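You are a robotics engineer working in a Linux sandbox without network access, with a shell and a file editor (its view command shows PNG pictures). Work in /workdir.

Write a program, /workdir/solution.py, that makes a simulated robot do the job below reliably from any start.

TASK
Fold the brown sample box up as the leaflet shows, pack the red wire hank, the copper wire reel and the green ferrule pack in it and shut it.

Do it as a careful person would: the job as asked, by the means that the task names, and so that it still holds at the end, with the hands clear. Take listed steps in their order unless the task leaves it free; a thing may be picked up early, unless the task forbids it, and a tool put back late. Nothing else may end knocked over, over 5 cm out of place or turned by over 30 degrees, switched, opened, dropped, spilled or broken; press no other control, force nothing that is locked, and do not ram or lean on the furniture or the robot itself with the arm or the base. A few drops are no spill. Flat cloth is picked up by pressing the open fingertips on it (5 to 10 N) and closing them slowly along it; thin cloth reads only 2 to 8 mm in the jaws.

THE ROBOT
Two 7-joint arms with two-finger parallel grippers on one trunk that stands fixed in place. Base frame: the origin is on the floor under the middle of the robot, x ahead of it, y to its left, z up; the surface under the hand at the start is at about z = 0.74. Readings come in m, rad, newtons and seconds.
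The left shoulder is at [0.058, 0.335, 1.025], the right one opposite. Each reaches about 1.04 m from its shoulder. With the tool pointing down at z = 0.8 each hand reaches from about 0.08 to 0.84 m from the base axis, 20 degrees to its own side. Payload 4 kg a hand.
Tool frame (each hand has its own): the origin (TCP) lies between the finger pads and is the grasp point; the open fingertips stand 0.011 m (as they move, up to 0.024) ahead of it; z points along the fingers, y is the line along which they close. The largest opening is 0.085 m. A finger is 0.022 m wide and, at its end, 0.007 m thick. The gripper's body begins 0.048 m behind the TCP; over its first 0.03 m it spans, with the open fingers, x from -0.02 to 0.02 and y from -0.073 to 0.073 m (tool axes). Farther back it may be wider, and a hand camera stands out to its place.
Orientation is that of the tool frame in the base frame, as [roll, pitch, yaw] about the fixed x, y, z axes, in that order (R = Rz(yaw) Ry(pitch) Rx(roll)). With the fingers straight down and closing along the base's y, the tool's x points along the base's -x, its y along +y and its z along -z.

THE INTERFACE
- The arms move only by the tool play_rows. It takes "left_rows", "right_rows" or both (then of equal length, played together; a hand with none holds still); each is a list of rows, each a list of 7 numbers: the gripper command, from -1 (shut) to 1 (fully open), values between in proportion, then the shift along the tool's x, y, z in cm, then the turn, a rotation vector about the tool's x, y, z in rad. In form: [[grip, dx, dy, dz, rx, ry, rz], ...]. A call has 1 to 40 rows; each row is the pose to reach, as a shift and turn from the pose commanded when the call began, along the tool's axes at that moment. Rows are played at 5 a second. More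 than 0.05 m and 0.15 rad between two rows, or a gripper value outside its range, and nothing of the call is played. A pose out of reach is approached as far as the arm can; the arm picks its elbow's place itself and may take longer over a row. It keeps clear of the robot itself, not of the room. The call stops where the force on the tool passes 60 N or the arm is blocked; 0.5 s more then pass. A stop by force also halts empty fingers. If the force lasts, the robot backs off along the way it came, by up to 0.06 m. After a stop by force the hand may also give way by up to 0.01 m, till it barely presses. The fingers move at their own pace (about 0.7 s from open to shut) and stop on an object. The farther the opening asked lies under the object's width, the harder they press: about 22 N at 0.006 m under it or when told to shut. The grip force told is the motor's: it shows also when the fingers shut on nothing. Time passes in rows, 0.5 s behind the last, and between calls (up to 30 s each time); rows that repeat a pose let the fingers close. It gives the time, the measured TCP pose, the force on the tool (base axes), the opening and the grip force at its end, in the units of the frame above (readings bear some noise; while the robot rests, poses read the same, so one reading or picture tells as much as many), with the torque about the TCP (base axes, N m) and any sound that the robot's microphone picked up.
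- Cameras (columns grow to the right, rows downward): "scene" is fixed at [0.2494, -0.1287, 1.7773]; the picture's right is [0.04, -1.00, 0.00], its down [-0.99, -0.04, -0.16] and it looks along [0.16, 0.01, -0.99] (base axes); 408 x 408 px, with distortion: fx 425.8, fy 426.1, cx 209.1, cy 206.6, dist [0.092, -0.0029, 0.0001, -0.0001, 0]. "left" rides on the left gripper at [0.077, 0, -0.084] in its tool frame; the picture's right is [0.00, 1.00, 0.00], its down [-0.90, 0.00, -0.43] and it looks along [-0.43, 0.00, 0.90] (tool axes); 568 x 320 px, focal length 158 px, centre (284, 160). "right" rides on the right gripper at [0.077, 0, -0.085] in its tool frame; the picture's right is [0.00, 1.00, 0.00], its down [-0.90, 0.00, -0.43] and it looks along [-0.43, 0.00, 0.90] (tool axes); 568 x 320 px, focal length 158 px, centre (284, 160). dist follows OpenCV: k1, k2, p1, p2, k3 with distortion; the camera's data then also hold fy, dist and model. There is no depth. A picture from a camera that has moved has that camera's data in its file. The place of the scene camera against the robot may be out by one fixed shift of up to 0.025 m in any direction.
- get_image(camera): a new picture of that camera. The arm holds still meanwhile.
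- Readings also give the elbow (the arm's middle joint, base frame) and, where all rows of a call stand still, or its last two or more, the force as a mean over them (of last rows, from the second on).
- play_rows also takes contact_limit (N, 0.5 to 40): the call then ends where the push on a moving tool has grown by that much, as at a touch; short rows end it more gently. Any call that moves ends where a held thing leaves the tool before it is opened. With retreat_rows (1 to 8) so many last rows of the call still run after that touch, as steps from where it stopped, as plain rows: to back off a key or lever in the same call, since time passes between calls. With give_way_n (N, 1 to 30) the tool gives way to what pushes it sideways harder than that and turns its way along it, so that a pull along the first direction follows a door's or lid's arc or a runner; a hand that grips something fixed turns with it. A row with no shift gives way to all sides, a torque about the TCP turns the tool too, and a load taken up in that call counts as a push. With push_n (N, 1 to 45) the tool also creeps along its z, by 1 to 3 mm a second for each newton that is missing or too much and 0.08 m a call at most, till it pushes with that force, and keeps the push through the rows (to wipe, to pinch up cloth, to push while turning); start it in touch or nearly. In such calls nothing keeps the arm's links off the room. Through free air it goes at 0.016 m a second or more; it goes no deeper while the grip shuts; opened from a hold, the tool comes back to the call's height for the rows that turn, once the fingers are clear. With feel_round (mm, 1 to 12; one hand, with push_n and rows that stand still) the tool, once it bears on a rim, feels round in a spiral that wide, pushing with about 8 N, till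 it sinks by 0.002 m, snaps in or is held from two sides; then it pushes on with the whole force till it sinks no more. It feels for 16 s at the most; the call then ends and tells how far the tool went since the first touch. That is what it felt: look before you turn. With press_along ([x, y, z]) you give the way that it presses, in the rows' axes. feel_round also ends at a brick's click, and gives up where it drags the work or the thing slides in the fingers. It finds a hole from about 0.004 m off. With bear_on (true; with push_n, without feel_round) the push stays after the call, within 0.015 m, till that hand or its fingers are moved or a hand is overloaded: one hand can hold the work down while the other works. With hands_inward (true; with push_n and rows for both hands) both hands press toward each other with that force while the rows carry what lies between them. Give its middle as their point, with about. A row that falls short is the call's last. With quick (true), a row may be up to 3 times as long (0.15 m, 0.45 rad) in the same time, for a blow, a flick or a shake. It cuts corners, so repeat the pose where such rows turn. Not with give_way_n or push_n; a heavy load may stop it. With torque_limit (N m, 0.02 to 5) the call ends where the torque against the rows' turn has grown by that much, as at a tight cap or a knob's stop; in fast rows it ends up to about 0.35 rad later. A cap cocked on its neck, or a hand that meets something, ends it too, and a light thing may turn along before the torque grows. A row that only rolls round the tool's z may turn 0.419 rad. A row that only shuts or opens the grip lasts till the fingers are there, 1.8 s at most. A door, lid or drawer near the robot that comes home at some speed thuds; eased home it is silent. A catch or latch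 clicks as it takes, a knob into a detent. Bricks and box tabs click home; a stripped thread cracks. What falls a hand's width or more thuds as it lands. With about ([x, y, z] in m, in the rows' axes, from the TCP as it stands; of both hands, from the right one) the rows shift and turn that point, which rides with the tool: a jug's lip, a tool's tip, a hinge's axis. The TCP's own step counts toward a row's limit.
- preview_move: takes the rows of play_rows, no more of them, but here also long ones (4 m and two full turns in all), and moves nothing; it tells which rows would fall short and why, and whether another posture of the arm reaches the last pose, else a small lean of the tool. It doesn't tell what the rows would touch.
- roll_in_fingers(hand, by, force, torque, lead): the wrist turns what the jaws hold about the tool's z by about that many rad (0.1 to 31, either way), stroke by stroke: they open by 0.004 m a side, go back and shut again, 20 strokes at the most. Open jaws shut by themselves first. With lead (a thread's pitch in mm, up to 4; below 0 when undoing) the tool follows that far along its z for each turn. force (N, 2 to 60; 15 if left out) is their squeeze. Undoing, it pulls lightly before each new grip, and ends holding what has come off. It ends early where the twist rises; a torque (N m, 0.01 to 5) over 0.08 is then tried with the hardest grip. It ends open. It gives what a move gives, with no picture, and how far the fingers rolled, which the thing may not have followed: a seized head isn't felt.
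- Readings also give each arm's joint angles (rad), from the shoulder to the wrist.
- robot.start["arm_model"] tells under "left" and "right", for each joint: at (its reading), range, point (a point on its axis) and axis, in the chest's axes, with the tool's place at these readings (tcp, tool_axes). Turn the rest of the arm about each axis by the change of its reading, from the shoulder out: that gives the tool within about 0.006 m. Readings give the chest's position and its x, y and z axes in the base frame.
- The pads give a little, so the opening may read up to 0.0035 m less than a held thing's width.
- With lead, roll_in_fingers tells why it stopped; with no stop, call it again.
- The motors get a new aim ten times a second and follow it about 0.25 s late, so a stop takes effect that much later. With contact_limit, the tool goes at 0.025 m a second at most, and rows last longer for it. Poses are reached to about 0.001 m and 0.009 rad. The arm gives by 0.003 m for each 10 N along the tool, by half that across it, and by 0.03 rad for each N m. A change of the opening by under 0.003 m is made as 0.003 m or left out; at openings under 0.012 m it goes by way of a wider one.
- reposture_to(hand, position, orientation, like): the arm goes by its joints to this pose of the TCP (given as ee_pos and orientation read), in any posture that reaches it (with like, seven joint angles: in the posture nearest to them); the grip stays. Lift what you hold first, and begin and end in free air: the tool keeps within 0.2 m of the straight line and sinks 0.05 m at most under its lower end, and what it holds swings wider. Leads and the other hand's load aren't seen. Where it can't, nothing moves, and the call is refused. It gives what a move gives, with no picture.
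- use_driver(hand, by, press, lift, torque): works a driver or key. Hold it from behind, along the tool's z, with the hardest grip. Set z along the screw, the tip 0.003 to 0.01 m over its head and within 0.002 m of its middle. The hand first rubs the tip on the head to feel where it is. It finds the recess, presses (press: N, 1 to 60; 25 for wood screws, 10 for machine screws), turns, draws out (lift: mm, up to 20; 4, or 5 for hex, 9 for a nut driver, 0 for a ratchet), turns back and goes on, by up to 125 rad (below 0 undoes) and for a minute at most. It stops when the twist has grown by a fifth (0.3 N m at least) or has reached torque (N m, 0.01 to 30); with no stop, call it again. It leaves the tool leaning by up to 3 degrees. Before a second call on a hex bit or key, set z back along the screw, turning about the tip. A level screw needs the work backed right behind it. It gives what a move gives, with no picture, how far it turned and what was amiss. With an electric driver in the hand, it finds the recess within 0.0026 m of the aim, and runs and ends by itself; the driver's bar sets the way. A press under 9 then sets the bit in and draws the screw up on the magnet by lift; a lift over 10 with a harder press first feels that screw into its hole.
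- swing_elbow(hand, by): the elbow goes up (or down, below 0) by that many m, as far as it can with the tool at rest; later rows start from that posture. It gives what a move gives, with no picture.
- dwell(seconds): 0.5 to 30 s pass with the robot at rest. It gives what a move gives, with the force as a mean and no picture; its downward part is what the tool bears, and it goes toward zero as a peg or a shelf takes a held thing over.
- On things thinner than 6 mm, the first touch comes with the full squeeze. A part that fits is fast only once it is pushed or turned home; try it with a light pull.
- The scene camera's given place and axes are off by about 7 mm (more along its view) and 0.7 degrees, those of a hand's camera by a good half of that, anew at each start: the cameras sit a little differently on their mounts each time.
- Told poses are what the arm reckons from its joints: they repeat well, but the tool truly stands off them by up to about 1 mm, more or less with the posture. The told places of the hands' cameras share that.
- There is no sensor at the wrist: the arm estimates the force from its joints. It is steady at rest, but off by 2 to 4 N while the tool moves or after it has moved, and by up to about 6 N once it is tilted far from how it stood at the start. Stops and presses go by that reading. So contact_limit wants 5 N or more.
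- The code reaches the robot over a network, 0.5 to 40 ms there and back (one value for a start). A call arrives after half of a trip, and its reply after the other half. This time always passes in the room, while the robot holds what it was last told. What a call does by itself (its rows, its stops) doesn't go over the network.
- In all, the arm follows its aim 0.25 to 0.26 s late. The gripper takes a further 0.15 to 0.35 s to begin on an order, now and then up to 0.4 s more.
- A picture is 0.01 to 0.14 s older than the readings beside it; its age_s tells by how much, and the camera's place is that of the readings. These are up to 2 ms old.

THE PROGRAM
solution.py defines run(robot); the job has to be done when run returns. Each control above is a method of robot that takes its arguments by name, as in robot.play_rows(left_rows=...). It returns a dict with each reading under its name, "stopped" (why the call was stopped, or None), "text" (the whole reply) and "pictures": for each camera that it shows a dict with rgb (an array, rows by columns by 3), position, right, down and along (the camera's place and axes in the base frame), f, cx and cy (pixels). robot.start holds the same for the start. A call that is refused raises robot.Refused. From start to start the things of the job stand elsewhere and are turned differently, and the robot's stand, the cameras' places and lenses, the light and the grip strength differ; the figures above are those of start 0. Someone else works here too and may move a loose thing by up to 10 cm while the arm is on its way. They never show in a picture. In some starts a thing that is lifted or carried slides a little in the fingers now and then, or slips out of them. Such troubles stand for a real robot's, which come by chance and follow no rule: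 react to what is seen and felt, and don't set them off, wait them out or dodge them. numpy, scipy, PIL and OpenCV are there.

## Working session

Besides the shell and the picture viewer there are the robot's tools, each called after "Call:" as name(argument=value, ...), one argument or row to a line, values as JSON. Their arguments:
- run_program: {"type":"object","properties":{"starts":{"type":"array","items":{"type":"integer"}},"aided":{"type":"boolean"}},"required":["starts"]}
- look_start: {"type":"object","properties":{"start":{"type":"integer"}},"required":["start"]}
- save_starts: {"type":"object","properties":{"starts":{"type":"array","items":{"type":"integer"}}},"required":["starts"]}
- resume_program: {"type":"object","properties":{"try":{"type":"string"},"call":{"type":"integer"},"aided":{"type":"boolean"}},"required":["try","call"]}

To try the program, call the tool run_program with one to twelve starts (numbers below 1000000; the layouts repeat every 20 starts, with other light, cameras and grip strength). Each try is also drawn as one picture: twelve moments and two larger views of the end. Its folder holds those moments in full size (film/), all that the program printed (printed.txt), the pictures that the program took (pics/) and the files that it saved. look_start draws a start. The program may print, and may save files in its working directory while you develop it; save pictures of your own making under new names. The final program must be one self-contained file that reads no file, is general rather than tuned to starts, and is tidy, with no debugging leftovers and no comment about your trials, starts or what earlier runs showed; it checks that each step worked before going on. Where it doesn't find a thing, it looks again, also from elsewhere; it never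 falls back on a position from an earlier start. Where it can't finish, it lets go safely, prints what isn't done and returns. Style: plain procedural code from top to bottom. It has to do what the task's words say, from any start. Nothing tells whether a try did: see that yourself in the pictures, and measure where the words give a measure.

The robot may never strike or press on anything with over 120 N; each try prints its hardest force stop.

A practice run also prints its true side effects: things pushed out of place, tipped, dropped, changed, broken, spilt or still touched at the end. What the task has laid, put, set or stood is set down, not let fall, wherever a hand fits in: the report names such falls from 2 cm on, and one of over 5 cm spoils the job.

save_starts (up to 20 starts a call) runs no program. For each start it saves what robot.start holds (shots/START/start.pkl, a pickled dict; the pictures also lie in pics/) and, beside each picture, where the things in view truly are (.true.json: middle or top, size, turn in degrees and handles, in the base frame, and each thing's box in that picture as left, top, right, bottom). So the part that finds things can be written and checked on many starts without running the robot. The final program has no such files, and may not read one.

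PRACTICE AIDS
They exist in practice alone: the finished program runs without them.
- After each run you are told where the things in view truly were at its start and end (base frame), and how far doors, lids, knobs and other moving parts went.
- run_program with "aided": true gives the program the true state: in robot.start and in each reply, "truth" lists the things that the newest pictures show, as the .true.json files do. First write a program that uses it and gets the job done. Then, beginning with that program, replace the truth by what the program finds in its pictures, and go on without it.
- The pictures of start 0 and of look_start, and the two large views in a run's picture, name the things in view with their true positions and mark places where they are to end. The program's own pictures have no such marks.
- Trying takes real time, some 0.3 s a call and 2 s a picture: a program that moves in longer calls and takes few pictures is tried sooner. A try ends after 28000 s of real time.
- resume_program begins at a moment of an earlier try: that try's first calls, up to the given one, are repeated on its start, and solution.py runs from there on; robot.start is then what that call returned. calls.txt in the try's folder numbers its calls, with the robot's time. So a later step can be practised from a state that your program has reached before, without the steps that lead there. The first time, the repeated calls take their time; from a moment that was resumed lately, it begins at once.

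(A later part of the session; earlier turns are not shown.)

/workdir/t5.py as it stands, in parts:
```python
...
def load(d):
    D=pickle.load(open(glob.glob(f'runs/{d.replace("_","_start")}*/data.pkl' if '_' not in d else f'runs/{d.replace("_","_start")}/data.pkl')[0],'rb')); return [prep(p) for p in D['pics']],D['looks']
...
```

```bash
cd /workdir && cat src/e_fold.py
```

```text
# ---------------------------------------------------------------- folding

SPRING_BACK = 65
FLAP_LEAN = 5.5


def flap_finger(hinge, out, camera_toward):
    """Poses of an open hand whose outer finger is at r outward of a hinge and z above the table."""
    axes = tool(out, FLAP_LEAN, camera_toward)
    finger = np.sign(axes[:2, 1] @ out)
    return lambda r, z: finger_at((*(hinge + np.multiply(out, r)), z), axes, 60, finger)


def over_spot(holder):
    """The pose in which a holder (hand, spot, axes) waits above the spot where it holds the card down."""
    return at((*holder[1], 100), holder[2])


def pry_up(hand, finger, out, length, holder, pushes=(15, 18, 12, 16)):
    """Raise a flat flap by friction on its edge while the other hand holds the card down."""
    other, out = holder[0], np.array([*out, 0.0])
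    approach({hand: finger(length + 7, 8)})
    move(hand, finger(length + 7, -5), step=2, touch=6)
    table = tip(hand)[2] - 30 * sin(FLAP_LEAN)
    if table > 2.8:
        raise Trouble("the finger came down on something beside the flap")

    def swung(angle, depth):
        r = length - depth
        return finger(r * cos(angle), low * max(0, 1 - angle / 20) + 2 * min(1, angle / 10) + r * sin(angle))

    for push, low in zip(pushes, table - np.array([2.2, 3.5, 5, 3])):
        press(*holder, 33)
        move(hand, finger(length + 2, low))
        move_both({other: [shifted(other, out * k) for k in (2, 4, 5)],
                   hand: [finger(length - 7 * k / 3, low) for k in (1, 2, 3, 3)]})
        depth = np.clip(7 * push / max(force(hand) @ out, 6), 7, push)
        move_both({other: [shifted(other, out * 2)] * 2, hand: [finger(length - depth, low)] * 2})
        move(hand, [swung(angle, depth) for angle in (1.5, 3, 5, 7.5, 10, 13, *range(16, 61, 4))])
        caught = np.linalg.norm(tip(hand) - tip_of(S.aim[hand])) > 3
        if caught:
            move(hand, [swung(angle, depth) for angle in (53, 46, 38, 31, 24)])
        move(hand, [finger(length + 7, 22), finger(length + 7, 3)], step=6)
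        if caught:
            return
        lift(other, 12)
    raise Trouble("the flap's edge slips off the finger")


def crease(name, hand, hinge, out, length, camera_toward, holder, overbend):
    """Bend a flap far over and hold it there, so that it springs back to the angle wanted."""
    finger, angle = flap_finger(hinge, out, camera_toward), S.box.setdefault(name, 0)
    outside = length * cos(angle) + 7
    move(hand, finger(outside, 90))
    if raised(name):
        press(*holder, 25)
        approach({hand: finger(outside + 3, max(3, length * sin(angle) - 16))})
    else:
        pry_up(hand, finger, out, length, holder)

    def behind(angle):
        r, drop = (length - 2, 14) if angle < 86 else (length - 15, 0)
        return finger(r * cos(angle) + 1.5 * sin(angle), 1.5 + r * sin(angle) - 1.5 * cos(angle) - drop)

    move(hand, [behind(a) for a in np.linspace(max(30, angle), overbend, 20)])
    S.box[name] = overbend - SPRING_BACK - 10
    wait(8)
    move(hand, [behind(a) for a in np.linspace(overbend, 70, 9)[1:]] + [finger(0.4 * length, 110)])
    lift(holder[0], 6)


def fold_side(s):
    holder = (LEFT, (0, -35), tool(FRONT, 30, FRONT))
    move(LEFT, over_spot(holder))
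    crease(("side", s), RIGHT, (s * 81.5, 25), (s, 0), 53.2, BACK, holder, 169 - 2 * s)


def fold_ear(s, e):
    """One hand pinches the side wall upright while the other sweeps its ear inward."""
    hand, other, end = (LEFT, RIGHT, -84.9) if e < 0 else (RIGHT, LEFT, 81.5)

    def finger(inward, beyond, z=20):
        return at((s * (81.5 - inward), end + e * beyond, z), tool((0, e), 0, (0, e)))

    def behind(angle):
        return finger(44 * sin(angle) - 1.5 * cos(angle) - 6.5 * np.clip(4 * cos(angle), -1, 1),
                      44 * cos(angle) + 1.5 * sin(angle) + 11 * np.clip(angle / 25, -1, 1))

    def pinch(z, opening):
        return at((s * 81.5, -e * (30 + 0.27 * (z - 28)), z), tool((0, -e), 15, (0, -e)), opening)

    move_both({hand: finger(-48, 14, 85), other: pinch(85, 36)})
    approach({hand: finger(-48, 14), other: pinch(28, 36)})
    move(other, [pinch(28, 0)] * 4)
    if not 1.5 < width(other) < 6 or np.linalg.norm(tip(other) - tip_of(S.aim[other])) > 6:
        raise Trouble("the side wall is not between the fingers")
    move(hand, [behind(angle) for angle in np.linspace(-50, 152, 20)[1:]])
    S.box["ear", s, e] = 92
    wait(8)
    move(hand, [behind(angle) for angle in np.linspace(152, 75, 8)[1:]])
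    move(other, [pinch(28, 36)] * 3)
    move_both({hand: shifted(hand, 80 * UP), other: pinch(100, 36)})


def front_finger(v, z, lean=0):
    """The left hand, shut, with the edge of its fingertips that faces the lid at (0, v, z)."""
    axes = tool(FRONT, lean, FRONT)
    return at((0, v, z) + 11 * axes[:, 0], axes)


def behind_front(r, angle, lean):
    return front_finger(-88.2 - r * cos(angle), 1.5 + r * sin(angle), lean)


def inner_finger(v, z, lean=6):
    """The left hand, shut, with the edge of its fingertips that faces the front wall at (0, v, z)."""
    axes = tool(BACK, lean, FRONT)
    return at((0, v, z) - 11 * axes[:, 0], axes)


def on_inner_wall(angle):
    """The left fingertips on the inner wall, when it is bent by an angle from the upright front wall."""
    v = -88.2 + 6.7 * sin(angle / 2) + 41 * sin(angle) + 1.5 * sin(angle - 90)
    z = 54.7 + 6.7 * cos(angle / 2) + 41 * cos(angle) + 1.5 * cos(angle - 90)
    return inner_finger(v, z, np.interp(angle, (105, 160), (0, 6)))


def raise_front_wall(holder):
    """Get a finger under the inner wall and crease the front wall with it."""
    if sum(S.box.get(hinge, 0) for hinge in ("front", "top", "inner")) < 15:
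        finger = flap_finger((0, -145), FRONT, FAR)
        move_both({RIGHT: over_spot(holder), LEFT: finger(61.3, 90)})
        pry_up(LEFT, finger, FRONT, 54.3, holder, (12, 16, 12, 18))
        move(LEFT, finger(125, 70))
    else:
        move_both({RIGHT: over_spot(holder), LEFT: front_finger(-210, 130, 20)})
        press(*holder, 33)
    move(LEFT, [front_finger(-210, 70, 20)] * 2)
    approach({LEFT: front_finger(-210, 10, 20)})
    S.box.update(front=49, top=3, inner=21)
    swing = ((102, 4.5, 20), (98, 11, 24), (94, 20, 28), (88, 34, 28), (88, 50, 20), (88, 70, 8), (89, 90, 0), (90, 104, 0))
    move(LEFT, [behind_front(*place) for place in swing], step=12)
    wait(5)
    move(LEFT, [behind_front(92, 80, 5), behind_front(100, 50, 20), front_finger(-195, 40, 25)])


def roll_inner_wall():
    """Stand the front wall up against the ears and smooth the inner wall over them, down into the box."""
    approach({LEFT: [front_finger(-195, 40, 25), front_finger(-185, 14, 25)]})
    swing = ((60, 15, 25), (44, 30, 25), (42, 55, 20), (42, 75, 12), (42, 88, 6))
    move(LEFT, [behind_front(*place) for place in swing], step=12)
    move(LEFT, [front_finger(-89.7, 60, 2), front_finger(-89, 70)], step=8)
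    corner = [(-88.2 + 17 * sin(angle), 55 + 17 * cos(angle)) for angle in (20, 40, 60, 80)]
    unloaded = force(LEFT)[2]
    move(LEFT, [front_finger(*place) for place in corner + [(-70, 55)] * 2], step=3)
    for _ in range(3):
        missing = 14 - (force(LEFT)[2] - unloaded)
        if missing > 2:
            move(LEFT, [shifted(LEFT, -0.5 * missing * UP)] * 2, step=3)
    move(LEFT, [front_finger(-68, 57), front_finger(-55, 57), front_finger(-35, 55), on_inner_wall(115)], step=6)


def push_inner_wall():
    """Push the inner wall's foot to the front wall, while the right hand takes up the push."""
    move(LEFT, [on_inner_wall(angle) for angle in (120, 130, 140, 150, 158)], step=10)
    move(LEFT, [inner_finger(-64, 10), inner_finger(-65, 8)], step=4)
    move(RIGHT, [shifted(RIGHT, -3 * UP)] * 2)
    unloaded, braced = force(LEFT)[1], 0
    for _ in range(10):
        brace = np.clip((max(force(LEFT)[1] - unloaded, 0) + 5) / 1.7 - braced, 0, 4)
        braced += brace
        move_both({LEFT: [shifted(LEFT, (0, -2.5 * k, 0.5 * k)) for k in (1, 2, 2)],
                   RIGHT: [shifted(RIGHT, (0, brace * k / 2, 0)) for k in (1, 2, 2)]})
        push, spread = force(LEFT)[1] - unloaded, tip(RIGHT)[1] - tip(LEFT)[1]
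        if push > 28 or spread > (110.7 if push > 18 else 115):
            break
    end, axes = tip(LEFT), tool(BACK, 6, FRONT)
    move_both({LEFT: at(end + (0, 2, -3), axes), RIGHT: shifted(RIGHT, (0, -braced, 0))}, step=2)
    move(LEFT, [at(end + away, axes) for away in ((0, 15, 0), (0, 20, 20), (0, 20, 65))], step=15)


def seat_tabs():
    """Press on the wall's top, so that the tabs go home in the floor's slots."""
    axes = tool(FRONT, 0, FRONT)
    move(LEFT, at((0, -87, 75), axes), step=15)
    press(LEFT, (0, -87), axes, 25, height=57)
    wait(2)
    lift(LEFT, 60)


def pinch_front_wall():
    """Take a creased front wall that is not locked between the fingers, and squeeze the inner wall home."""
    def around(angle, r, opening, lean):
        axes = tool(FRONT, lean, FAR)
        place = (0, -88.2 - r * cos(angle) - 1.5 * sin(angle), 1.5 + r * sin(angle) - 1.5 * cos(angle))
        return finger_at(place, axes, opening, -np.sign(axes[1, 1]))

    position, axes, opening = around(S.box["front"] - 12, 38, 64, 42)
    move(LEFT, (position - 110 * axes[:, 2], axes, opening))
    approach({LEFT: (position, axes, opening)})
    fold = ((40, 60, 30), (40, 45, 15), (38, 45, 0), (25, 42, 0), (22, 30, 0), (14, 22, 0), (12, 22, 0))
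    move(LEFT, [around(89, *place) for place in fold], step=5)
    position, axes, _ = around(90, 11, 11, 0)
    move(LEFT, [(position, axes, 0)] * 10)
    move(LEFT, [(position + z * UP, axes, 22) for z in (0, 0, 0, 80)], step=15)


def fold_front():
    holder = (RIGHT, (0, 42), tool(BACK, 20, BACK))
    standing, bend = S.box.get("front", 0), S.box.get("top", 0) + S.box.get("inner", 0)
    if standing < 82:
        S.clicks = 0
    if standing < 30:
        raise_front_wall(holder)
    else:
        move_both({RIGHT: over_spot(holder), LEFT: front_finger(-195, 130, 25)})
        press(*holder, 33)
    if standing > 82 or (standing > 30 and bend > 60):
        pinch_front_wall()
    else:
        roll_inner_wall()
        push_inner_wall()
    S.box.update(front=90, top=88, inner=91)
    seat_tabs()
    lift(RIGHT, 120)


def on_lid(back, lid, r):
    """The point of the lid's middle line that is r from its hinge."""
    return np.array([0, 84.9 + 52.9 * cos(back) + r * cos(back + lid), 1.5 + 52.9 * sin(back) + r * sin(back + lid)])


def fold_back():
    """Get a finger under the flap and stand the back wall up by the lid."""
    def finger_edge(place, lean):
        axes = tool(BACK, lean, BACK)
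        return at(place + 11 * axes[:, 0], axes)

    def under_flap(back, away=0):
        place = on_lid(back, 0, 163.3) + 30 * np.array([0, cos(back + 32), sin(back + 32)]) + (0, away, 0)
        return finger_edge(place, np.interp(back, (0, 15, 45, 90), (28, 38, 30, 0)))

    if not raised("flap"):
        holder, finger = (LEFT, (0, 175), tool(FRONT, 18, FRONT)), flap_finger((0, 301.1), BACK, FAR)
        move_both({LEFT: over_spot(holder), RIGHT: finger(52, 90)})
        pry_up(RIGHT, finger, BACK, 45, holder)
        move_both({LEFT: shifted(LEFT, 90 * UP), RIGHT: finger(115, 70)})
    holder = (LEFT, (0, 0), tool(FRONT, 28, FRONT))
    move_both({LEFT: over_spot(holder), RIGHT: finger_edge((0, 365, 80), 20)})
    press(*holder, 25)
    approach({RIGHT: finger_edge((0, 358, 10), 20)})
    S.box.update(back=36, lid=0, flap=22)
    move(RIGHT, [finger_edge((0, 337, 10), 20)] + [under_flap(back) for back in range(0, 93, 4)], step=12)
    wait(7)
    move(RIGHT, [under_flap(back) for back in range(84, 29, -6)] + [under_flap(30, 60)])
    lift(LEFT, 120)


def lid_arc(holder):
    """The holder's poses from above the sprung lid down to its spot, with the lid laid on the table."""
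    hand, (_, v), axes = holder
    upright, poses = tool(FRONT, 0, axes[:2, 0]), []
    for share in np.linspace(0, 1, 9):
        angle = (S.box["back"] + 15) * (1 - share)
        place = on_lid(angle, 0, v - 137.8) + 9 * np.array([0, -sin(angle), cos(angle)])
        poses.append(between(hand, at(place, upright), at(place, axes), share))
    return poses


def crease_on_lid(name, hand, hinge, out, camera_toward, holder, overbend):
    """Crease a wing or the flap with the lid laid on the table. That tips the box's body up, so set it down again."""
    other, arc = holder[0], lid_arc(holder)
    aside = at((hinge[0], 70 if hand == LEFT else 350, 220), tool(FRONT, 0, camera_toward), 60)
    move_both({other: (arc[0][0] + 80 * UP, *arc[0][1:]), hand: aside})
    move(other, arc, step=15)
    if attempt(crease, name, hand, hinge, out, 45, camera_toward, holder, overbend):
        move(hand, aside)
        move(other, arc[::-1], step=15)
    rise(220)
    axes = tool(FRONT, 0, FRONT)
    move_both({LEFT: at((0, 30, 220), axes), RIGHT: at((0, 330, 220), tool(BACK, 0, BACK))})
    move(LEFT, [at((0, 84.9 - 85 * cos(angle), 7 + 85 * sin(angle)), axes) for angle in range(50, -1, -10)], step=20)
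    wait(1)


def fold_wing(s):
    if s > 0 and S.box["x"] < 460:
        crease_on_lid(("wing", s), LEFT, (77, 213), (1, 0), FRONT, (RIGHT, (0, 276), tool(BACK, 30, BACK)), 167)
    else:
        crease_on_lid(("wing", s), RIGHT, (s * 77, 250), (s, 0), BACK, (LEFT, (0, 170), tool(FRONT, 20, FRONT)), 167)


def fold_flap():
    crease_on_lid("flap", RIGHT, (0, 301.1), BACK, FAR, (LEFT, (0, 175), tool(FRONT, 18, FRONT)), 117)


# ---------------------------------------------------------------- packing and shutting

def pack_next():
    """Put the next thing in its berth. It counts as packed only once it is seen there."""
    name = next(name for name in SIZE if not (packed(name) and in_berth(name)))
    carry(name, *from_box((*BERTH[name], 0))[:2], yaw=S.box["yaw"])
    if packed(name):
        del S.things[name]


def look_inside():
    """Look into the box from straight above and note what lies in it."""
    picture, = pictures_from({LEFT: at((60, -10, 150), tool(FAR, 0, FAR), OPEN)})
    for name in SIZE:
        place = find_thing(name, picture, near=(S.box["x"], S.box["y"]))
        if place:
            S.things[name] = place


def packed(name):
    """Whether a thing lies in the box, clear of where the lid's wings and flap come down."""
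    if name not in S.things:
        return False
    x, y, yaw = S.things[name]
    u, v, _ = to_box((x, y, 0))
    half, turn = np.array(SIZE[name][:2]) / 2, 0 if name == REEL else yaw - S.box["yaw"]
    along_u, along_v = np.abs([[cos(turn), sin(turn)], [sin(turn), cos(turn)]]) @ half
    return abs(u) + along_u < 71 and v - along_v > -60 and v + along_v < 78


def in_berth(name):
    """Whether a thing lies so that it leaves room for the next ones."""
    x, y, yaw = S.things[name]
    askew = name == HANK and abs(wrap(yaw - S.box["yaw"], 0, 180)) > 9
    return np.hypot(*(to_box((x, y, 0))[:2] - BERTH[name])) < 8 and not askew


def behind_lid(back, lid):
    """The right hand's leading finger on the outside of the lid; the hand opens as the lid goes over."""
    stages = (0, 10, 20, 30, 40, 50)
    r = np.interp(lid, stages, (148, 140, 130, 115, 95, 76))
    lean = np.interp(lid, stages, (45, 42, 40, 40, 40, 40))
    opening = np.interp(lid, stages, (0, 30, 60, OPEN, OPEN, OPEN))
    axes, slope = tool(BACK, lean, FAR), back + lid
    off = 1.5 + 6.5 * max(0, sin(180 - slope - lean))
    place = on_lid(back, lid, r) + off * np.array([0, sin(slope), -cos(slope)])
    return finger_at(place, axes, opening, -np.sign(axes[1, 1]))


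def astride(ajar, away=0.0):
    """The right hand with one finger behind the back wall and the other on the lid, which is ajar by an angle."""
    place = np.array([0, 88.5, 44])
    below_lid = 1.5 - (place - on_lid(90, 0, 0)) @ (0, sin(ajar), cos(ajar))
    axes = tool(BACK, ajar + np.degrees(np.arcsin(below_lid / OPEN)), FAR)
    return finger_at(place + (0, away, 0), axes, OPEN, np.sign(axes[1, 1]))


def lid_ajar():
    return 180 - S.box["back"] - S.box["lid"]


def swing_lid_over():
    """Push the lid up and over from behind, while the left hand holds the box by its front wall.

    A lid whose hinge is still stiff is pushed near its far end, which creases that hinge. One whose
    hinge is soft would fold before the back wall stands, so both fingers come in low.
    """
    holder = tool(FRONT, 40, FRONT)
    if S.box["lid"] < 12:
        low = np.clip(S.box["back"] - 8, 8, 22)
        path = [behind_lid(back, 0) for back in np.linspace(low, 90, 8)]
        path += [behind_lid(90, lid) for lid in (10, 20, 30, 30, 40, 50)]
        start = (path[0][0] + box_axes() @ (0, 112 * cos(low), 112 * sin(low)), *path[0][1:])
    else:
        start, path = astride(38, 240), [astride(38, 40)]
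    move_both({LEFT: at((0, -77, 130), holder), RIGHT: (start[0] + 150 * UP, *start[1:])})
    move(RIGHT, start)
    press(LEFT, (0, -76.6), holder, 15, height=57)
    move(RIGHT, path, step=20)
    move(RIGHT, [astride(36, 4.5), astride(38)], step=6)
    move(LEFT, [at(tip(LEFT) + 3 * UP, holder), front_finger(-104, 72, 36)], step=15)


def shut_lid():
    """Bring the lid down, tuck its flap in behind the front wall, and press it home."""
    if lid_ajar() > 50:
        swing_lid_over()
    else:
        above = astride(38, 16)
        move_both({LEFT: front_finger(-125, 130, 33), RIGHT: (above[0] + 90 * UP, *above[1:])})
        approach({LEFT: front_finger(-125, 72, 33), RIGHT: [above, astride(38)]})
    approach({LEFT: front_finger(-104, 44, 33)})
    S.box.update(back=88, lid=92, flap=88)
    move(LEFT, front_finger(-90, 44, 33), step=15)
    move(RIGHT, [astride(ajar) for ajar in (33, 28, 24, 21)], step=6)
    move(LEFT, [front_finger(-108, 50, 28), front_finger(-110, 72, 15)], step=15)
    move(LEFT, [front_finger(v, z, 15) for v, z in ((-95, 70), (-85, 66), (-74, 65))], step=5)
    unloaded = force(RIGHT)[2]
    move(RIGHT, [astride(ajar) for ajar in (16, 12, 9, 7)], step=3)
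    move(LEFT, [front_finger(-85, 66, 15), front_finger(-110, 80, 15)], step=6)
    for ajar in (3, 0):
        move(RIGHT, astride(ajar), step=3)
        if force(RIGHT)[2] - unloaded > 12:
            raise Trouble("the lid does not go down freely")
    axes = tool(FRONT, 0, FRONT)
    move(LEFT, [front_finger(-105, 100, 15), at((0, -79, 100), axes)])
    press(LEFT, (0, -79), axes, 12, height=56)
    wait(5)
    lift(RIGHT, 130)
    lift(LEFT, 100)
    wait(3)
```

```bash
cd /workdir && cat dev/wrap.py && ls dev && head -3 dev/dropx1.py && grep -n NTRIAL dev/dropx1.py; grep -n "for i in range" dev/dropx1.py; cat lg ls_ t5.py pz
```

```text
# ======== dev wrapper
import pickle, time, builtins
np.set_printoptions(suppress=True, linewidth=200, precision=1)
D = SimpleNamespace(T={}, pics=[], n=0, looks=[], hard=0)
NAMES = {'front wall':'front','wall top':'top','inner wall':'inner','back wall':'back','lid':'lid','lid flap':'flap',
  'right side':('side',1),'left side':('side',-1),'right lid wing':('wing',1),'left lid wing':('wing',-1),
  'right front ear':('ear',1,-1),'left front ear':('ear',-1,-1),'right back ear':('ear',1,1),'left back ear':('ear',-1,1)}
def nm(k): return k if isinstance(k,str) else k[0][0]+''.join('+' if x>0 else '-' for x in k[1:])
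def log(*a):
    with open('log.txt','a') as f: f.write(' '.join(str(x) for x in a)+'\n')
def vlog(*a):
    with open('verbose.txt','a') as f: f.write(' '.join(str(x) for x in a)+'\n')
def print(*a): log('PRINT',D.n,*a); vlog('PRINT',*a); builtins.print(*a)
PIV={'back wall':(0,84.9),'front wall':(0,-88.2),'left side':(-81.5,-1.7),'right side':(81.5,-1.7)}
def truepose(T):
    A=[];B=[]
    if 'inside' in T: A.append((0,0)); B.append(T['inside']['top'][:2])
    if 'brown sample box' in T: A.append((0,-1.7)); B.append(T['brown sample box']['centre'][:2])
    for k,p in PIV.items():
        if k in T: A.append(p); B.append(T[k]['pivot'][:2])
    if len(A)<4: return None
    A=np.array(A,float);B=np.array(B)*1000; a0,b0=A.mean(0),B.mean(0); H=(A-a0).T@(B-b0)
    a=np.degrees(np.arctan2(H[0,1]-H[1,0],H[0,0]+H[1,1])); return np.r_[b0-about(UP,a)[:2,:2]@a0,a]
_call=call
def call(control,**kw):
    _call(control,**kw); D.n+=1; r=S.reply
    T={t['name'].replace('brown sample box ',''):t for t in r.get('truth') or []}; D.T.update(T); D.now=T
    ex=[l[:110] for l in r['text'].split('\n') if l.strip() and not l.startswith(('clock','left_','right_','chest','right joints','left joints','stops so far'))]
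    import sys
    f=sys._getframe(1); st=[]
    while f and len(st)<2:
        if f.f_code.co_name not in('approach','move','move_both','call','go','w','<lambda>','wait'): st.append(f'{f.f_code.co_name}:{f.f_lineno}')
        f=f.f_back
    hs=[h for h in HANDS if h+'_rows' in kw]
    vlog(D.n,r.get('clock'),'<'.join(st),*[f'{h[0]} {tip(h)} F{force(h)} w{width(h):.1f}' for h in hs],
         ' '.join(f"{nm(NAMES[k])}={t['now']:.0f}" for k,t in T.items() if k in NAMES and 'now' in t and abs(t['now']-getattr(D,'last',{}).get(k,0))>1.5),*ex)
    D.last={**getattr(D,'last',{}),**{k:t['now'] for k,t in T.items() if 'now' in t and abs(t['now']-getattr(D,'last',{}).get(k,0))>1.5}}
    for l in ex:
        if 'as was asked' not in l and control!='get_image': log('   TEXT',D.n,st[0],l)
_take=take_picture
def take_picture(hand):
    p=_take(hand); D.pics.append({k:v for k,v in p.items() if k not in('contrast','warmth','card')}); D.pics[-1]['truth']=D.now; D.pics[-1]['n']=D.n; return p
_fit=fit_box
def fit_box(*a,**k):
    q=_fit(*a,**k); D.q.append(round(float(q),2)); return q
def report(tag):
    t=truepose(D.T); s=f"{tag} n={D.n} q={D.q} box {np.array([S.box[k] for k in ('x','y','yaw')])}"
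    if t is not None:
        s+=f" err {np.array([S.box['x']-t[0],S.box['y']-t[1],wrap(S.box['yaw']-t[2])])} "
    tr={NAMES[k]:v['now'] for k,v in D.T.items() if k in NAMES and 'now' in v}
    old=getattr(D,'shown',{})
    for k in PANELS:
        e,t=S.box.get(k,0),tr.get(k,np.nan)
        if abs(e-old.get(k,(0,0))[0])>2.5 or abs(t-old.get(k,(0,0))[1])>2.5: s+=f' {nm(k)}={e:.0f}/{t:.0f}'; old[k]=(e,t)
    D.shown=old
    for k,p in S.things.items():
        if k in D.T:
            e=np.array(p[:2])-np.array(D.T[k]['centre'][:2])*1000
            if np.hypot(*e)>5: s+=f' {k[:3]}err{e.round()}'
    log(s+(' missing '+str([k[:3] for k in SIZE if k not in S.things]) if len(S.things)<3 else ''))
def wrapped(f,tag):
    def w(*a,**k):
        D.q=[]; before=dict(S.box); n0=len(D.pics); t0=time.process_time()
        try: return f(*a,**k)
        finally:
            D.looks.append(dict(tag=tag,before=before,after=dict(S.box),args=a,pics=(n0,len(D.pics)),T=dict(D.T),mount=S.mount,bias=S.edge_bias,room=getattr(S,'room',None)))
            report(f'{tag}({time.process_time()-t0:.0f}s)')
    return w
look_at_box=wrapped(look_at_box,'look'); survey=wrapped(survey,'survey')
_close=close_look
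def close_look(name,hand):
    _close(name,hand); p=S.things[name]; t=D.T.get(name)
    log('  close',name[:3],hand,np.array(p),t and (np.array(p[:2])-np.array(t['centre'][:2])*1000,round(wrap(p[2]-t['yaw'],0,180)))); return p
_carry=carry
def carry(name,x,y,yaw=None):
    _carry(name,x,y,yaw); t=D.T.get(name)
    log('  carried',name[:3],(round(x),round(y)),t and (np.array(t['centre'])*1000-(x,y,740),t['yaw']))
_drag=drag
def drag(name,hand,points,x,y):
    p=to_box((*S.things[name][:2],0)); _drag(name,hand,points,x,y); t=D.T.get(name)
    log('TEXT dragged',name[:3],p[:2],'to',to_box((x,y,0))[:2],t and (to_box(np.array(t['centre'])*1000),t['yaw']))
def stage(f):
    def w(*a):
        if RESUME and not getattr(D,'go',0):
            if f.__name__!=RESUME[0]: return
            D.go=1; import base64,zlib; S.__dict__.update(pickle.loads(zlib.decompress(base64.b64decode(RESUME[1])))); D.n=RESUME[2]
        if STOP==f.__name__: raise Unfinished('dev stop')
        log('=====',f.__name__,'call',D.n,'t',S.reply.get('clock')); vlog('=====',f.__name__)
        pickle.dump((D.n,{k:v for k,v in S.__dict__.items() if k not in('robot','reply')}),open(f'state_{f.__name__}.pkl','wb'))
        return f(*a)
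    return w
for k in ('get_bearings','fold_sides','fold_ears','fold_front_wall','fold_lid','fold_back_wall','pack_things','shut_box'): globals()[k]=stage(globals()[k])
_run=run
def run(robot):
    try:
        if 'clock' not in robot.start: robot.start=robot.dwell(seconds=0.5)
        _run(robot)
    finally:
        pickle.dump(dict(pics=D.pics,looks=D.looks),open('data.pkl','wb'))
        log('END',D.n,S.reply.get('clock'),{nm(NAMES[k]):t['now'] for k,t in D.T.items() if k in NAMES and 'now' in t})
        for k in SIZE:
            if k in D.T: log('   ',k[:3],to_box(np.array(D.T[k]['centre'])*1000))
drop.py
dropx.py
dropx1.py
e1.py
e10.py
e11.py
e12.py
e13.py
e14.py
e2.py
e20.py
e3.py
e4.py
e5.py
e6.py
e7.py
e8.py
e9.py
hold.py
kin.py
lib.py
like.py
short.py
short1.py
slow.py
sprung.py
sprung1.py
steps.py
vis.py
wrap.py

rng=np.random.default_rng(1)
_move=move; D.drop=None
29:    for i in range(24):
#!/bin/bash
# lg [run prefix]
p=${1:-$(ls /workdir/runs | tail -1 | cut -c1-3)}
for d in /workdir/runs/${p/_/_start}*; do echo $d; sed 's/  */ /g' $d/log.txt | cut -c1-${2:-220}; grep -A12 Traceback $d/printed.txt; done
#!/usr/bin/env python3
# compact view of logs: anomalies only
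import sys,glob,re,os
p=sys.argv[1] if len(sys.argv)>1 else sorted(os.listdir('/workdir/runs'))[-1][:3]
for d in sorted(glob.glob('/workdir/runs/'+(p.replace('_','_start') if '_' in p else p+'*'))):
    print('##',os.path.basename(d)); st=''; cnt={}; ang={}; items=[]
    for l in open(d+'/log.txt'):
        l=re.sub(' +',' ',l.strip())
        if l.startswith('====='): st=l.split()[1]; continue
        bad=False
        if l.startswith(('look','survey')):
            cnt[st]=cnt.get(st,0)+1
            q=[float(x) for x in re.search(r'q=\[(.*?)\]',l)[1].split(',') if x] or [0]; e=re.search(r' err \[(.*?)\]',l)
            bad=q[-1]<0.9 or (e and max(abs(float(x)) for x in e[1].split())>1.6) or 'err[' in l or 'missing' in l and st!='shut_box'
            for k,a,b in re.findall(r' ([a-z+-]+)=(-?\d+)/(-?\d+)',l):
                if k in('s+','s-','w+','w-','flap','back') or k[0]=='e' and int(b)>0: ang.setdefault(k,b)
        elif l.startswith('TEXT'): bad='heard: click, click' not in l
        elif l.startswith('PRINT'): bad='packed and shut' not in l
        elif l.startswith('END'):
            l='END '+l.split()[1]+' '+' '.join(f'{k}={float(v):.0f}' for k,v in re.findall(r"'([a-z+-]+)': (-?[\d.]+)",l) if abs(float(v)-90)>2.5); end=l
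        elif re.match('(red|cop|gre) ',l): items.append(l[:3]+str([round(float(x)) for x in l[5:-1].split()]).replace(' ',''))
        elif l.startswith('carried'):
            m=re.search(r'array\(\[(.*?)\]',l); bad=m and max(abs(float(x)) for x in m[1].split(',')[:2])>5
        if bad: print('  ',st[5:],l[:200])
    print('  looks',list(cnt.values()),'first',' '.join(f'{k}{v}' for k,v in ang.items())); print('  ',end,*items)
    t=open(d+'/printed.txt').read()
    if 'Traceback' in t: print(t[t.index('Traceback'):][-700:])
import pickle,sys,glob,numpy as np,cv2
exec(''.join(open(f).read() for f in sorted(glob.glob('src/*.py'))))
np.set_printoptions(suppress=True,precision=1,linewidth=200)
def prep(p):
    r,_,b=np.moveaxis(p['rgb'].astype('f4'),2,0); p['contrast']=r-b; p['warmth']=(r-b)/(r+b+20); p['card']=np.clip(p['warmth']/0.15,-1,1); return p
def load(d):
    D=pickle.load(open(glob.glob(f'runs/{d.replace("_","_start")}*/data.pkl' if '_' not in d else f'runs/{d.replace("_","_start")}/data.pkl')[0],'rb')); return [prep(p) for p in D['pics']],D['looks']
def setlook(L): S.mount,S.edge_bias,S.room,S.box,S.things=L['mount'],L['bias'],L['room'],dict(L['after']),{}
if __name__=='__main__':
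  for d in sys.argv[1:]:
    pics,looks=load(d); out={k:[] for k in SIZE}
    for L in looks[:-1]:
        setlook(L); note_things(pics[slice(*L['pics'])])
        for k in SIZE:
            out[k].append('-' if k not in S.things else str(round(np.hypot(*(np.array(S.things[k][:2])-np.array(L['T'][k]['centre'][:2])*1000)))))
    for k in SIZE: print(d,k[:3],' '.join(out[k]))
#!/usr/bin/env python3
# pz run_start scale idx...  : crops of pictures by index into data.pkl-free pics folder (sorted, without 000)
import sys,glob,cv2,numpy as np,os
d=glob.glob('/workdir/runs/'+sys.argv[1].replace('_','_start'))[0]; sc=float(sys.argv[2])
fs=sorted(glob.glob(d+'/pics/*.png'),key=lambda f:int(os.path.basename(f).split('_')[0]))
ims=[]
for k in sys.argv[3:]:
    f=[f for f in fs if int(os.path.basename(f).split('_')[0])>=int(k)][0]
    im=cv2.resize(cv2.imread(f)[0:250,164:404],None,fx=sc,fy=sc,interpolation=cv2.INTER_CUBIC); cv2.putText(im,os.path.basename(f)[:-4],(3,14),0,0.5,(0,255,255),1); ims.append(im)
n=max(1,int(1700//ims[0].shape[1])); ims+=[ims[0]*0]*(-len(ims)%n if len(ims)>n else 0)
cv2.imwrite('/workdir/v.png',np.vstack([np.hstack(ims[i:i+n]) for i in range(0,len(ims),n)]))
```

Call:
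resume_program(
  try="052_start40",
  call=351,
  aided=true,
)

```text
start 40: the program ran to its end; ended at 2921 s after 1384 calls; force stops 0; side effects: none; picture: runs/057_start40/film.png
truly, at the start (base frame, m): brown sample box middle [0.432, -0.197, 0.741], turned 142.0 degrees; red wire hank middle [0.586, 0.092, 0.749], turned -84.0 degrees; brown sample box inside top [0.431, -0.199, 0.743], turned 142.0 degrees; copper wire reel middle [0.373, 0.048, 0.75], turned -59.0 degrees; green ferrule pack middle [0.354, 0.144, 0.75], turned 111.0 degrees; brown sample box left back ear middle [0.448, -0.352, 0.741], turned to 0.0 degrees (shut 90.0, open 0.0); brown sample box left side middle [0.517, -0.264, 0.741], turned to -0.0 degrees (shut 90.0, open 0.0); brown sample box back wall middle [0.362, -0.286, 0.741], turned to -0.0 degrees (shut 90.0, open 0.0); brown sample box left lid wing middle [0.371, -0.434, 0.741], turned to 0.0 degrees (shut 90.0, open 0.0); brown sample box left front ear middle [0.587, -0.175, 0.741], turned to -0.0 degrees (shut 90.0, open 0.0); brown sample box lid middle [0.296, -0.372, 0.741], turned to 0.0 degrees (shut 90.0, open 0.0); brown sample box front wall middle [0.502, -0.108, 0.741], turned to -0.0 degrees (shut 90.0, open 0.0); brown sample box right back ear middle [0.278, -0.219, 0.741], turned to 0.0 degrees (shut 90.0, open 0.0); brown sample box wall top middle [0.52, -0.085, 0.741], turned to -0.0 degrees (shut 90.0, open 0.0); brown sample box right side middle [0.347, -0.131, 0.741], turned to -0.0 degrees (shut 90.0, open 0.0); leaflet middle [0.77, -0.162, 0.873], turned -90.0 degrees
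truly, at the end (base frame, m): brown sample box middle [0.412, -0.09, 0.741], turned 178.0 degrees; red wire hank middle [0.653, 0.131, 0.749], turned -31.0 degrees; brown sample box inside top [0.412, -0.092, 0.743], turned 178.0 degrees; copper wire reel middle [0.37, 0.231, 0.75], turned -108.0 degrees; green ferrule pack middle [0.436, -0.061, 0.753], turned 174.0 degrees; brown sample box lid flap middle [0.403, -0.36, 0.873], turned to 65.8 degrees (shut 90.0, open 0.0); brown sample box left lid wing middle [0.481, -0.288, 0.83], turned to 93.7 degrees (shut 90.0, open 0.0); brown sample box right lid wing middle [0.33, -0.282, 0.83], turned to 94.3 degrees (shut 90.0, open 0.0); brown sample box lid middle [0.405, -0.292, 0.811], turned to -1.6 degrees (shut 90.0, open 0.0); brown sample box back wall middle [0.408, -0.199, 0.756], turned to 31.8 degrees (shut 90.0, open 0.0); brown sample box left back ear middle [0.461, -0.174, 0.768], turned to 92.0 degrees (shut 90.0, open 0.0); brown sample box right back ear middle [0.357, -0.171, 0.768], turned to 91.9 degrees (shut 90.0, open 0.0); brown sample box wall top middle [0.415, -0.007, 0.794], turned to 91.1 degrees (shut 90.0, open 0.0); brown sample box front wall middle [0.415, -0.004, 0.768], turned to 89.5 degrees (shut 90.0, open 0.0); brown sample box inner wall middle [0.415, -0.011, 0.768], turned to 88.2 degrees (shut 90.0, open 0.0); brown sample box left side middle [0.493, -0.093, 0.768], turned to 90.1 degrees (shut 90.0, open 0.0)
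truly, parts that move: brown sample box left back ear turns from 90 (shut) to 0 (open) degrees: 0 at the start, -58.5 to 156.4 on the way, 92 at the end; brown sample box left side turns from 90 (shut) to 0 (open) degrees: -0 at the start, -0 to 155 on the way, 90.1 at the end; brown sample box back wall turns from 90 (shut) to 0 (open) degrees: -0 at the start, -0.1 to 84.8 on the way, 31.8 at the end; brown sample box left lid wing turns from 90 (shut) to 0 (open) degrees: 0 at the start, 0 to 158.2 on the way, 93.7 at the end; brown sample box left front ear turns from 90 (shut) to 0 (open) degrees: -0 at the start, -58.6 to 156.5 on the way, 89.6 at the end; brown sample box lid turns from 90 (shut) to 0 (open) degrees: 0 at the start, -1.6 to 0.2 on the way, -1.6 at the end; brown sample box front wall turns from 90 (shut) to 0 (open) degrees: -0 at the start, -0.1 to 90.7 on the way, 89.5 at the end; brown sample box right back ear turns from 90 (shut) to 0 (open) degrees: 0 at the start, -65.4 to 155.9 on the way, 91.9 at the end
Trying again: dev drop
Trying again: dev drop
Trying again: dev drop
While drawing back: stopped in row 3 (left hand): the held thing left the tool; the commanded pose is now the measured one
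Trying again: dev drop
Trying again: dev drop
Trying again: dev drop
Trying again: dev drop
Trying again: dev drop
Trying again: dev drop
Trying again: dev drop
While drawing back: stopped in row 3 (left hand): the held thing left the tool; the commanded pose is now the measured one
Trying again: dev drop
Trying again: the red wire hank is not where it was
Trying again: dev drop
Trying again: dev drop
Trying again: dev drop
Trying again: dev drop
Trying again: dev drop
Trying again: dev drop
Trying again: dev drop
Trying again: dev drop
Trying again: the copper wire reel is not where it was
Trying again: the copper wire reel is not where it was
Trying again: dev drop
Trying again: dev drop
Trying again: dev drop
Trying again: dev drop
Not done: dev stop, and the steps after it.
```

```bash
cd /workdir && grep -E "TEXT (DROP|GIVEUP|dragged)" runs/057_start40/log.txt | sed 's/  */ /g'
```

```text
TEXT DROP 0 -84 red [-165.2 -151.6 9. ] yaw 84 tilt 180 z [ 0. 18.] pics 3
TEXT DROP 1 -96 cop [ 49.4 -190.6 10. ] yaw 58 tilt 180 z [ 0. 20.] pics 15
TEXT DROP 2 -82 gre [-20.2 -65.1 23. ] yaw -2 tilt 90 z [ 3. 43.] pics 27
TEXT dragged gre [-19.2 -36.2] to [-10.8 -18.1] (array([-17.3, -30.7, 13. ]), 173.0)
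TEXT dragged gre [-20.5 -35.6] to [-12.1 -17.5] (array([-16.5, -27.5, 13. ]), 173.0)
TEXT dragged gre [-18.1 -31.1] to [ -5.2 -15.8] (array([-13.9, -27.4, 13. ]), 173.0)
TEXT dragged gre [-18.3 -30.6] to [ -1.9 -19.2] (array([-14.1, -28.4, 13. ]), 173.0)
TEXT GIVEUP gre [-17.3 -31. 13. ] yaw -2 tilt 180 z [ 3. 23.]
TEXT DROP 3 -95 cop [ 46.7 -183.1 10. ] yaw -54 tilt 0 z [ 0. 20.] pics 54
TEXT DROP 4 -107 red [-118.9 -107. 9. ] yaw -51 tilt 180 z [ 0. 18.] pics 66
TEXT dragged red [-120.1 -106.4] to [-150. -108.7] (array([-146.9, -108.2, 9. ]), -55.0)
TEXT DROP 5 -70 cop [ 42.7 -23.2 13. ] yaw 60 tilt 180 z [ 3. 23.] pics 82
TEXT dragged cop [ 42.2 -23.2] to [45.9 -3.6] (array([45.4, -5. , 13. ]), 56.0)
TEXT DROP 6 -57 red [-124.2 -77.2 9. ] yaw -45 tilt 180 z [ 0. 18.] pics 98
TEXT dragged red [-124.8 -76.9] to [-144.7 -78.3] (array([-143.2, -77.6, 9. ]), -49.0)
TEXT DROP 7 -105 cop [ 43.7 -155.6 10. ] yaw 89 tilt 0 z [ 0. 20.] pics 114
TEXT DROP 8 -68 red [ -97.8 -103.9 9. ] yaw -75 tilt 180 z [ 0. 18.] pics 126
TEXT dragged red [ -97.5 -103.5] to [-111.1 -130.2] (array([-112.4, -130.7, 9. ]), -78.0)
TEXT DROP 9 -83 cop [ 33.5 -61.8 29. ] yaw -2 tilt 90 z [-6. 64.] pics 142
TEXT dragged cop [ 34. -30.] to [ 43.1 -12.2] (array([ 42.5, -11.6, 13. ]), 112.0)
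TEXT DROP 10 -64 red [-227.2 -233.3 9. ] yaw -75 tilt 180 z [ 0. 18.] pics 161
TEXT DROP 11 -84 cop [ 43.9 -61.5 29. ] yaw 0 tilt 90 z [-6. 64.] pics 173
TEXT dragged cop [ 43.3 -29.1] to [47.5 -9.6] (array([ 46., -10., 13.]), -120.0)
TEXT dragged red [-104.1 -99.1] to [-144. -101.1] (array([-140.2, -101.2, 9. ]), -47.0)
TEXT DROP 12 -66 red [-140.2 -101.6 9. ] yaw -44 tilt 180 z [ 0. 18.] pics 192
TEXT DROP 13 -67 cop [ 37.3 -28.5 13. ] yaw -61 tilt 180 z [ 3. 23.] pics 204
TEXT dragged cop [ 37.4 -28.1] to [ 50.8 -13.3] (array([ 51.6, -12.8, 13. ]), 116.0)
TEXT DROP 14 -63 red [-134.4 -124.9 9. ] yaw -87 tilt 0 z [ 0. 18.] pics 220
TEXT DROP 15 -115 cop [ 44.1 -185.6 10. ] yaw 66 tilt 0 z [ 0. 20.] pics 232
TEXT DROP 16 -98 red [-114.5 -98.1 9. ] yaw -43 tilt 0 z [ 0. 18.] pics 244
TEXT dragged red [-114.1 -97.6] to [-144. -99.] (array([-143.4, -100.5, 9. ]), -46.0)
TEXT DROP 17 -57 cop [ 40. -40.4 13. ] yaw -62 tilt 180 z [ 3. 23.] pics 260
TEXT dragged cop [ 40.1 -40. ] to [ 46.5 -10.7] (array([ 45.7, -11.1, 13. ]), 115.0)
TEXT DROP 18 -90 red [-116.9 -153.3 9. ] yaw 23 tilt 180 z [ 0. 18.] pics 276
TEXT DROP 19 -60 cop [ 37.8 -35.5 13. ] yaw 73 tilt 0 z [ 3. 23.] pics 288
TEXT dragged cop [ 37.7 -35.5] to [51.6 -8.8] (array([51.6, -6.9, 13. ]), -109.0)
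TEXT DROP 20 -100 red [-146.7 -166.8 9. ] yaw 6 tilt 0 z [ 0. 18.] pics 312
TEXT DROP 21 -111 cop [ 43.4 -173.4 10. ] yaw -71 tilt 180 z [ 0. 20.] pics 324
TEXT DROP 22 -96 red [-146.9 -137.9 9. ] yaw -29 tilt 180 z [ 0. 18.] pics 336
TEXT DROP 23 -115 cop [ 42. -184. 10.] yaw 74 tilt 0 z [ 0. 20.] pics 348
```

```bash
cd /workdir && cat vb; grep -n "drag" runs/057_start40/verbose.txt | sed 's/  */ /g' | cut -c1-170 | head -20; cat > t9.py <<'E'
from t5 import *
pics,looks=load('057_40')
ims=[]
for L in looks:
    if L['tag']=='drop' and L['pics'][0] in (27,142,173):
        ims.append(np.hstack([cv2.resize(p['rgb'][0:200,194:374],None,fx=1.8,fy=1.8,interpolation=cv2.INTER_CUBIC) for p in pics[slice(*L['pics'])]]))
cv2.imwrite('v.png',np.vstack(ims)[...,::-1])
E
python3 t9.py
```

```text
#!/bin/bash
# vb run_start from to
awk -v a=$2 -v b=$3 '$1>=a && $1<=b' /workdir/runs/${1/_/_start}/verbose.txt | sed 's/  */ /g;s/\[ /[/g;s/ \]/]/g;s/<[a-z_]*:[0-9]*//;s/; the commanded.*//' | cut -d' ' -f1,3- | cut -c1-200 | grep -v "${4:-take_pic\|pictures_from\|rise:\|press:}"
148:494 949.1 drag:790<drag:1549 l [-20. -36. 72.3] F[ 0.5 -0.1 0.7] w0.0 
149:495 952.2 drag:791<drag:1549 l [-19.2 -35.8 22.7] F[ 1.5 -1.5 1.6] w0.0 stopped in row 13 (left hand): the force on the tool changed by as much as was asked; the comm
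150:496 953.9 drag:794<drag:1549 l [-12.4 -19.1 22.5] F[ 0.9 -2.6 4.7] w0.0 
151:497 955.2 lift:349<drag:796 l [-13. -19.8 122.8] F[ 0.2 -1.5 0.5] w0.0 
162:508 972.8 drag:790<drag:1549 l [-20.9 -36. 71.5] F[-0.7 -0.1 1.3] w0.0 
163:509 975.7 drag:791<drag:1549 l [-20.8 -36.1 22.8] F[-0.3 -1.2 3.1] w0.0 stopped in row 12 (left hand): the force on the tool changed by as much as was asked; the comm
164:510 977.4 drag:794<drag:1549 l [-13.1 -17.3 22.7] F[-1.3 -3.7 6.4] w0.0 back=30
165:511 979.5 lift:349<drag:796 l [-12.5 -16.3 121.9] F[0.9 0.4 1. ] w0.0 
176:522 996.6 drag:790<drag:1549 l [-18. -30.8 71.1] F[-0.5 1. 3.1] w0.0 
177:523 999.7 drag:791<drag:1549 l [-18.2 -30.6 22.6] F[-0.9 0.4 1.9] w0.0 stopped in row 13 (left hand): the force on the tool changed by as much as was asked; the comma
178:524 1001.4 drag:794<drag:1549 l [ -6. -16.5 22.6] F[-1.8 -0.5 5. ] w0.0 
179:525 1002.9 lift:349<drag:796 l [ -5.5 -16.4 123. ] F[ 1.7 0. -0.5] w0.0 
190:536 1018.6 drag:790<drag:1549 l [-18.6 -30.9 72.1] F[-0. -1.1 0.5] w0.0 
191:537 1021.5 drag:791<drag:1549 l [-17.8 -30.2 22.7] F[-0.8 -1.7 4.2] w0.0 stopped in row 12 (left hand): the force on the tool changed by as much as was asked; the com
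192:538 1023.3 drag:794<drag:1549 l [ -2.9 -20.1 22.6] F[-2.4 -3.6 6.7] w0.0 
193:539 1024.6 lift:349<drag:796 l [ -2.4 -21.1 123. ] F[-0.5 -0.3 1.4] w0.0 
284:628 1161.5 drag:790<drag:1549 l [-121.4 -106.3 71.8] F[-0.6 0.4 0.6] w0.0 
285:629 1164.6 drag:791<drag:1549 l [-120.5 -107. 18. ] F[ 0.1 -0.4 3.8] w0.0 stopped in row 13 (left hand): the force on the tool changed by as much as was asked; the co
286:630 1166.5 drag:794<drag:1549 l [-150.9 -108.1 18.2] F[1.1 0.7 5. ] w0.0 
287:631 1168.6 lift:349<drag:796 l [-151.8 -108.4 117.3] F[-0.6 1.1 2.4] w0.0 
```

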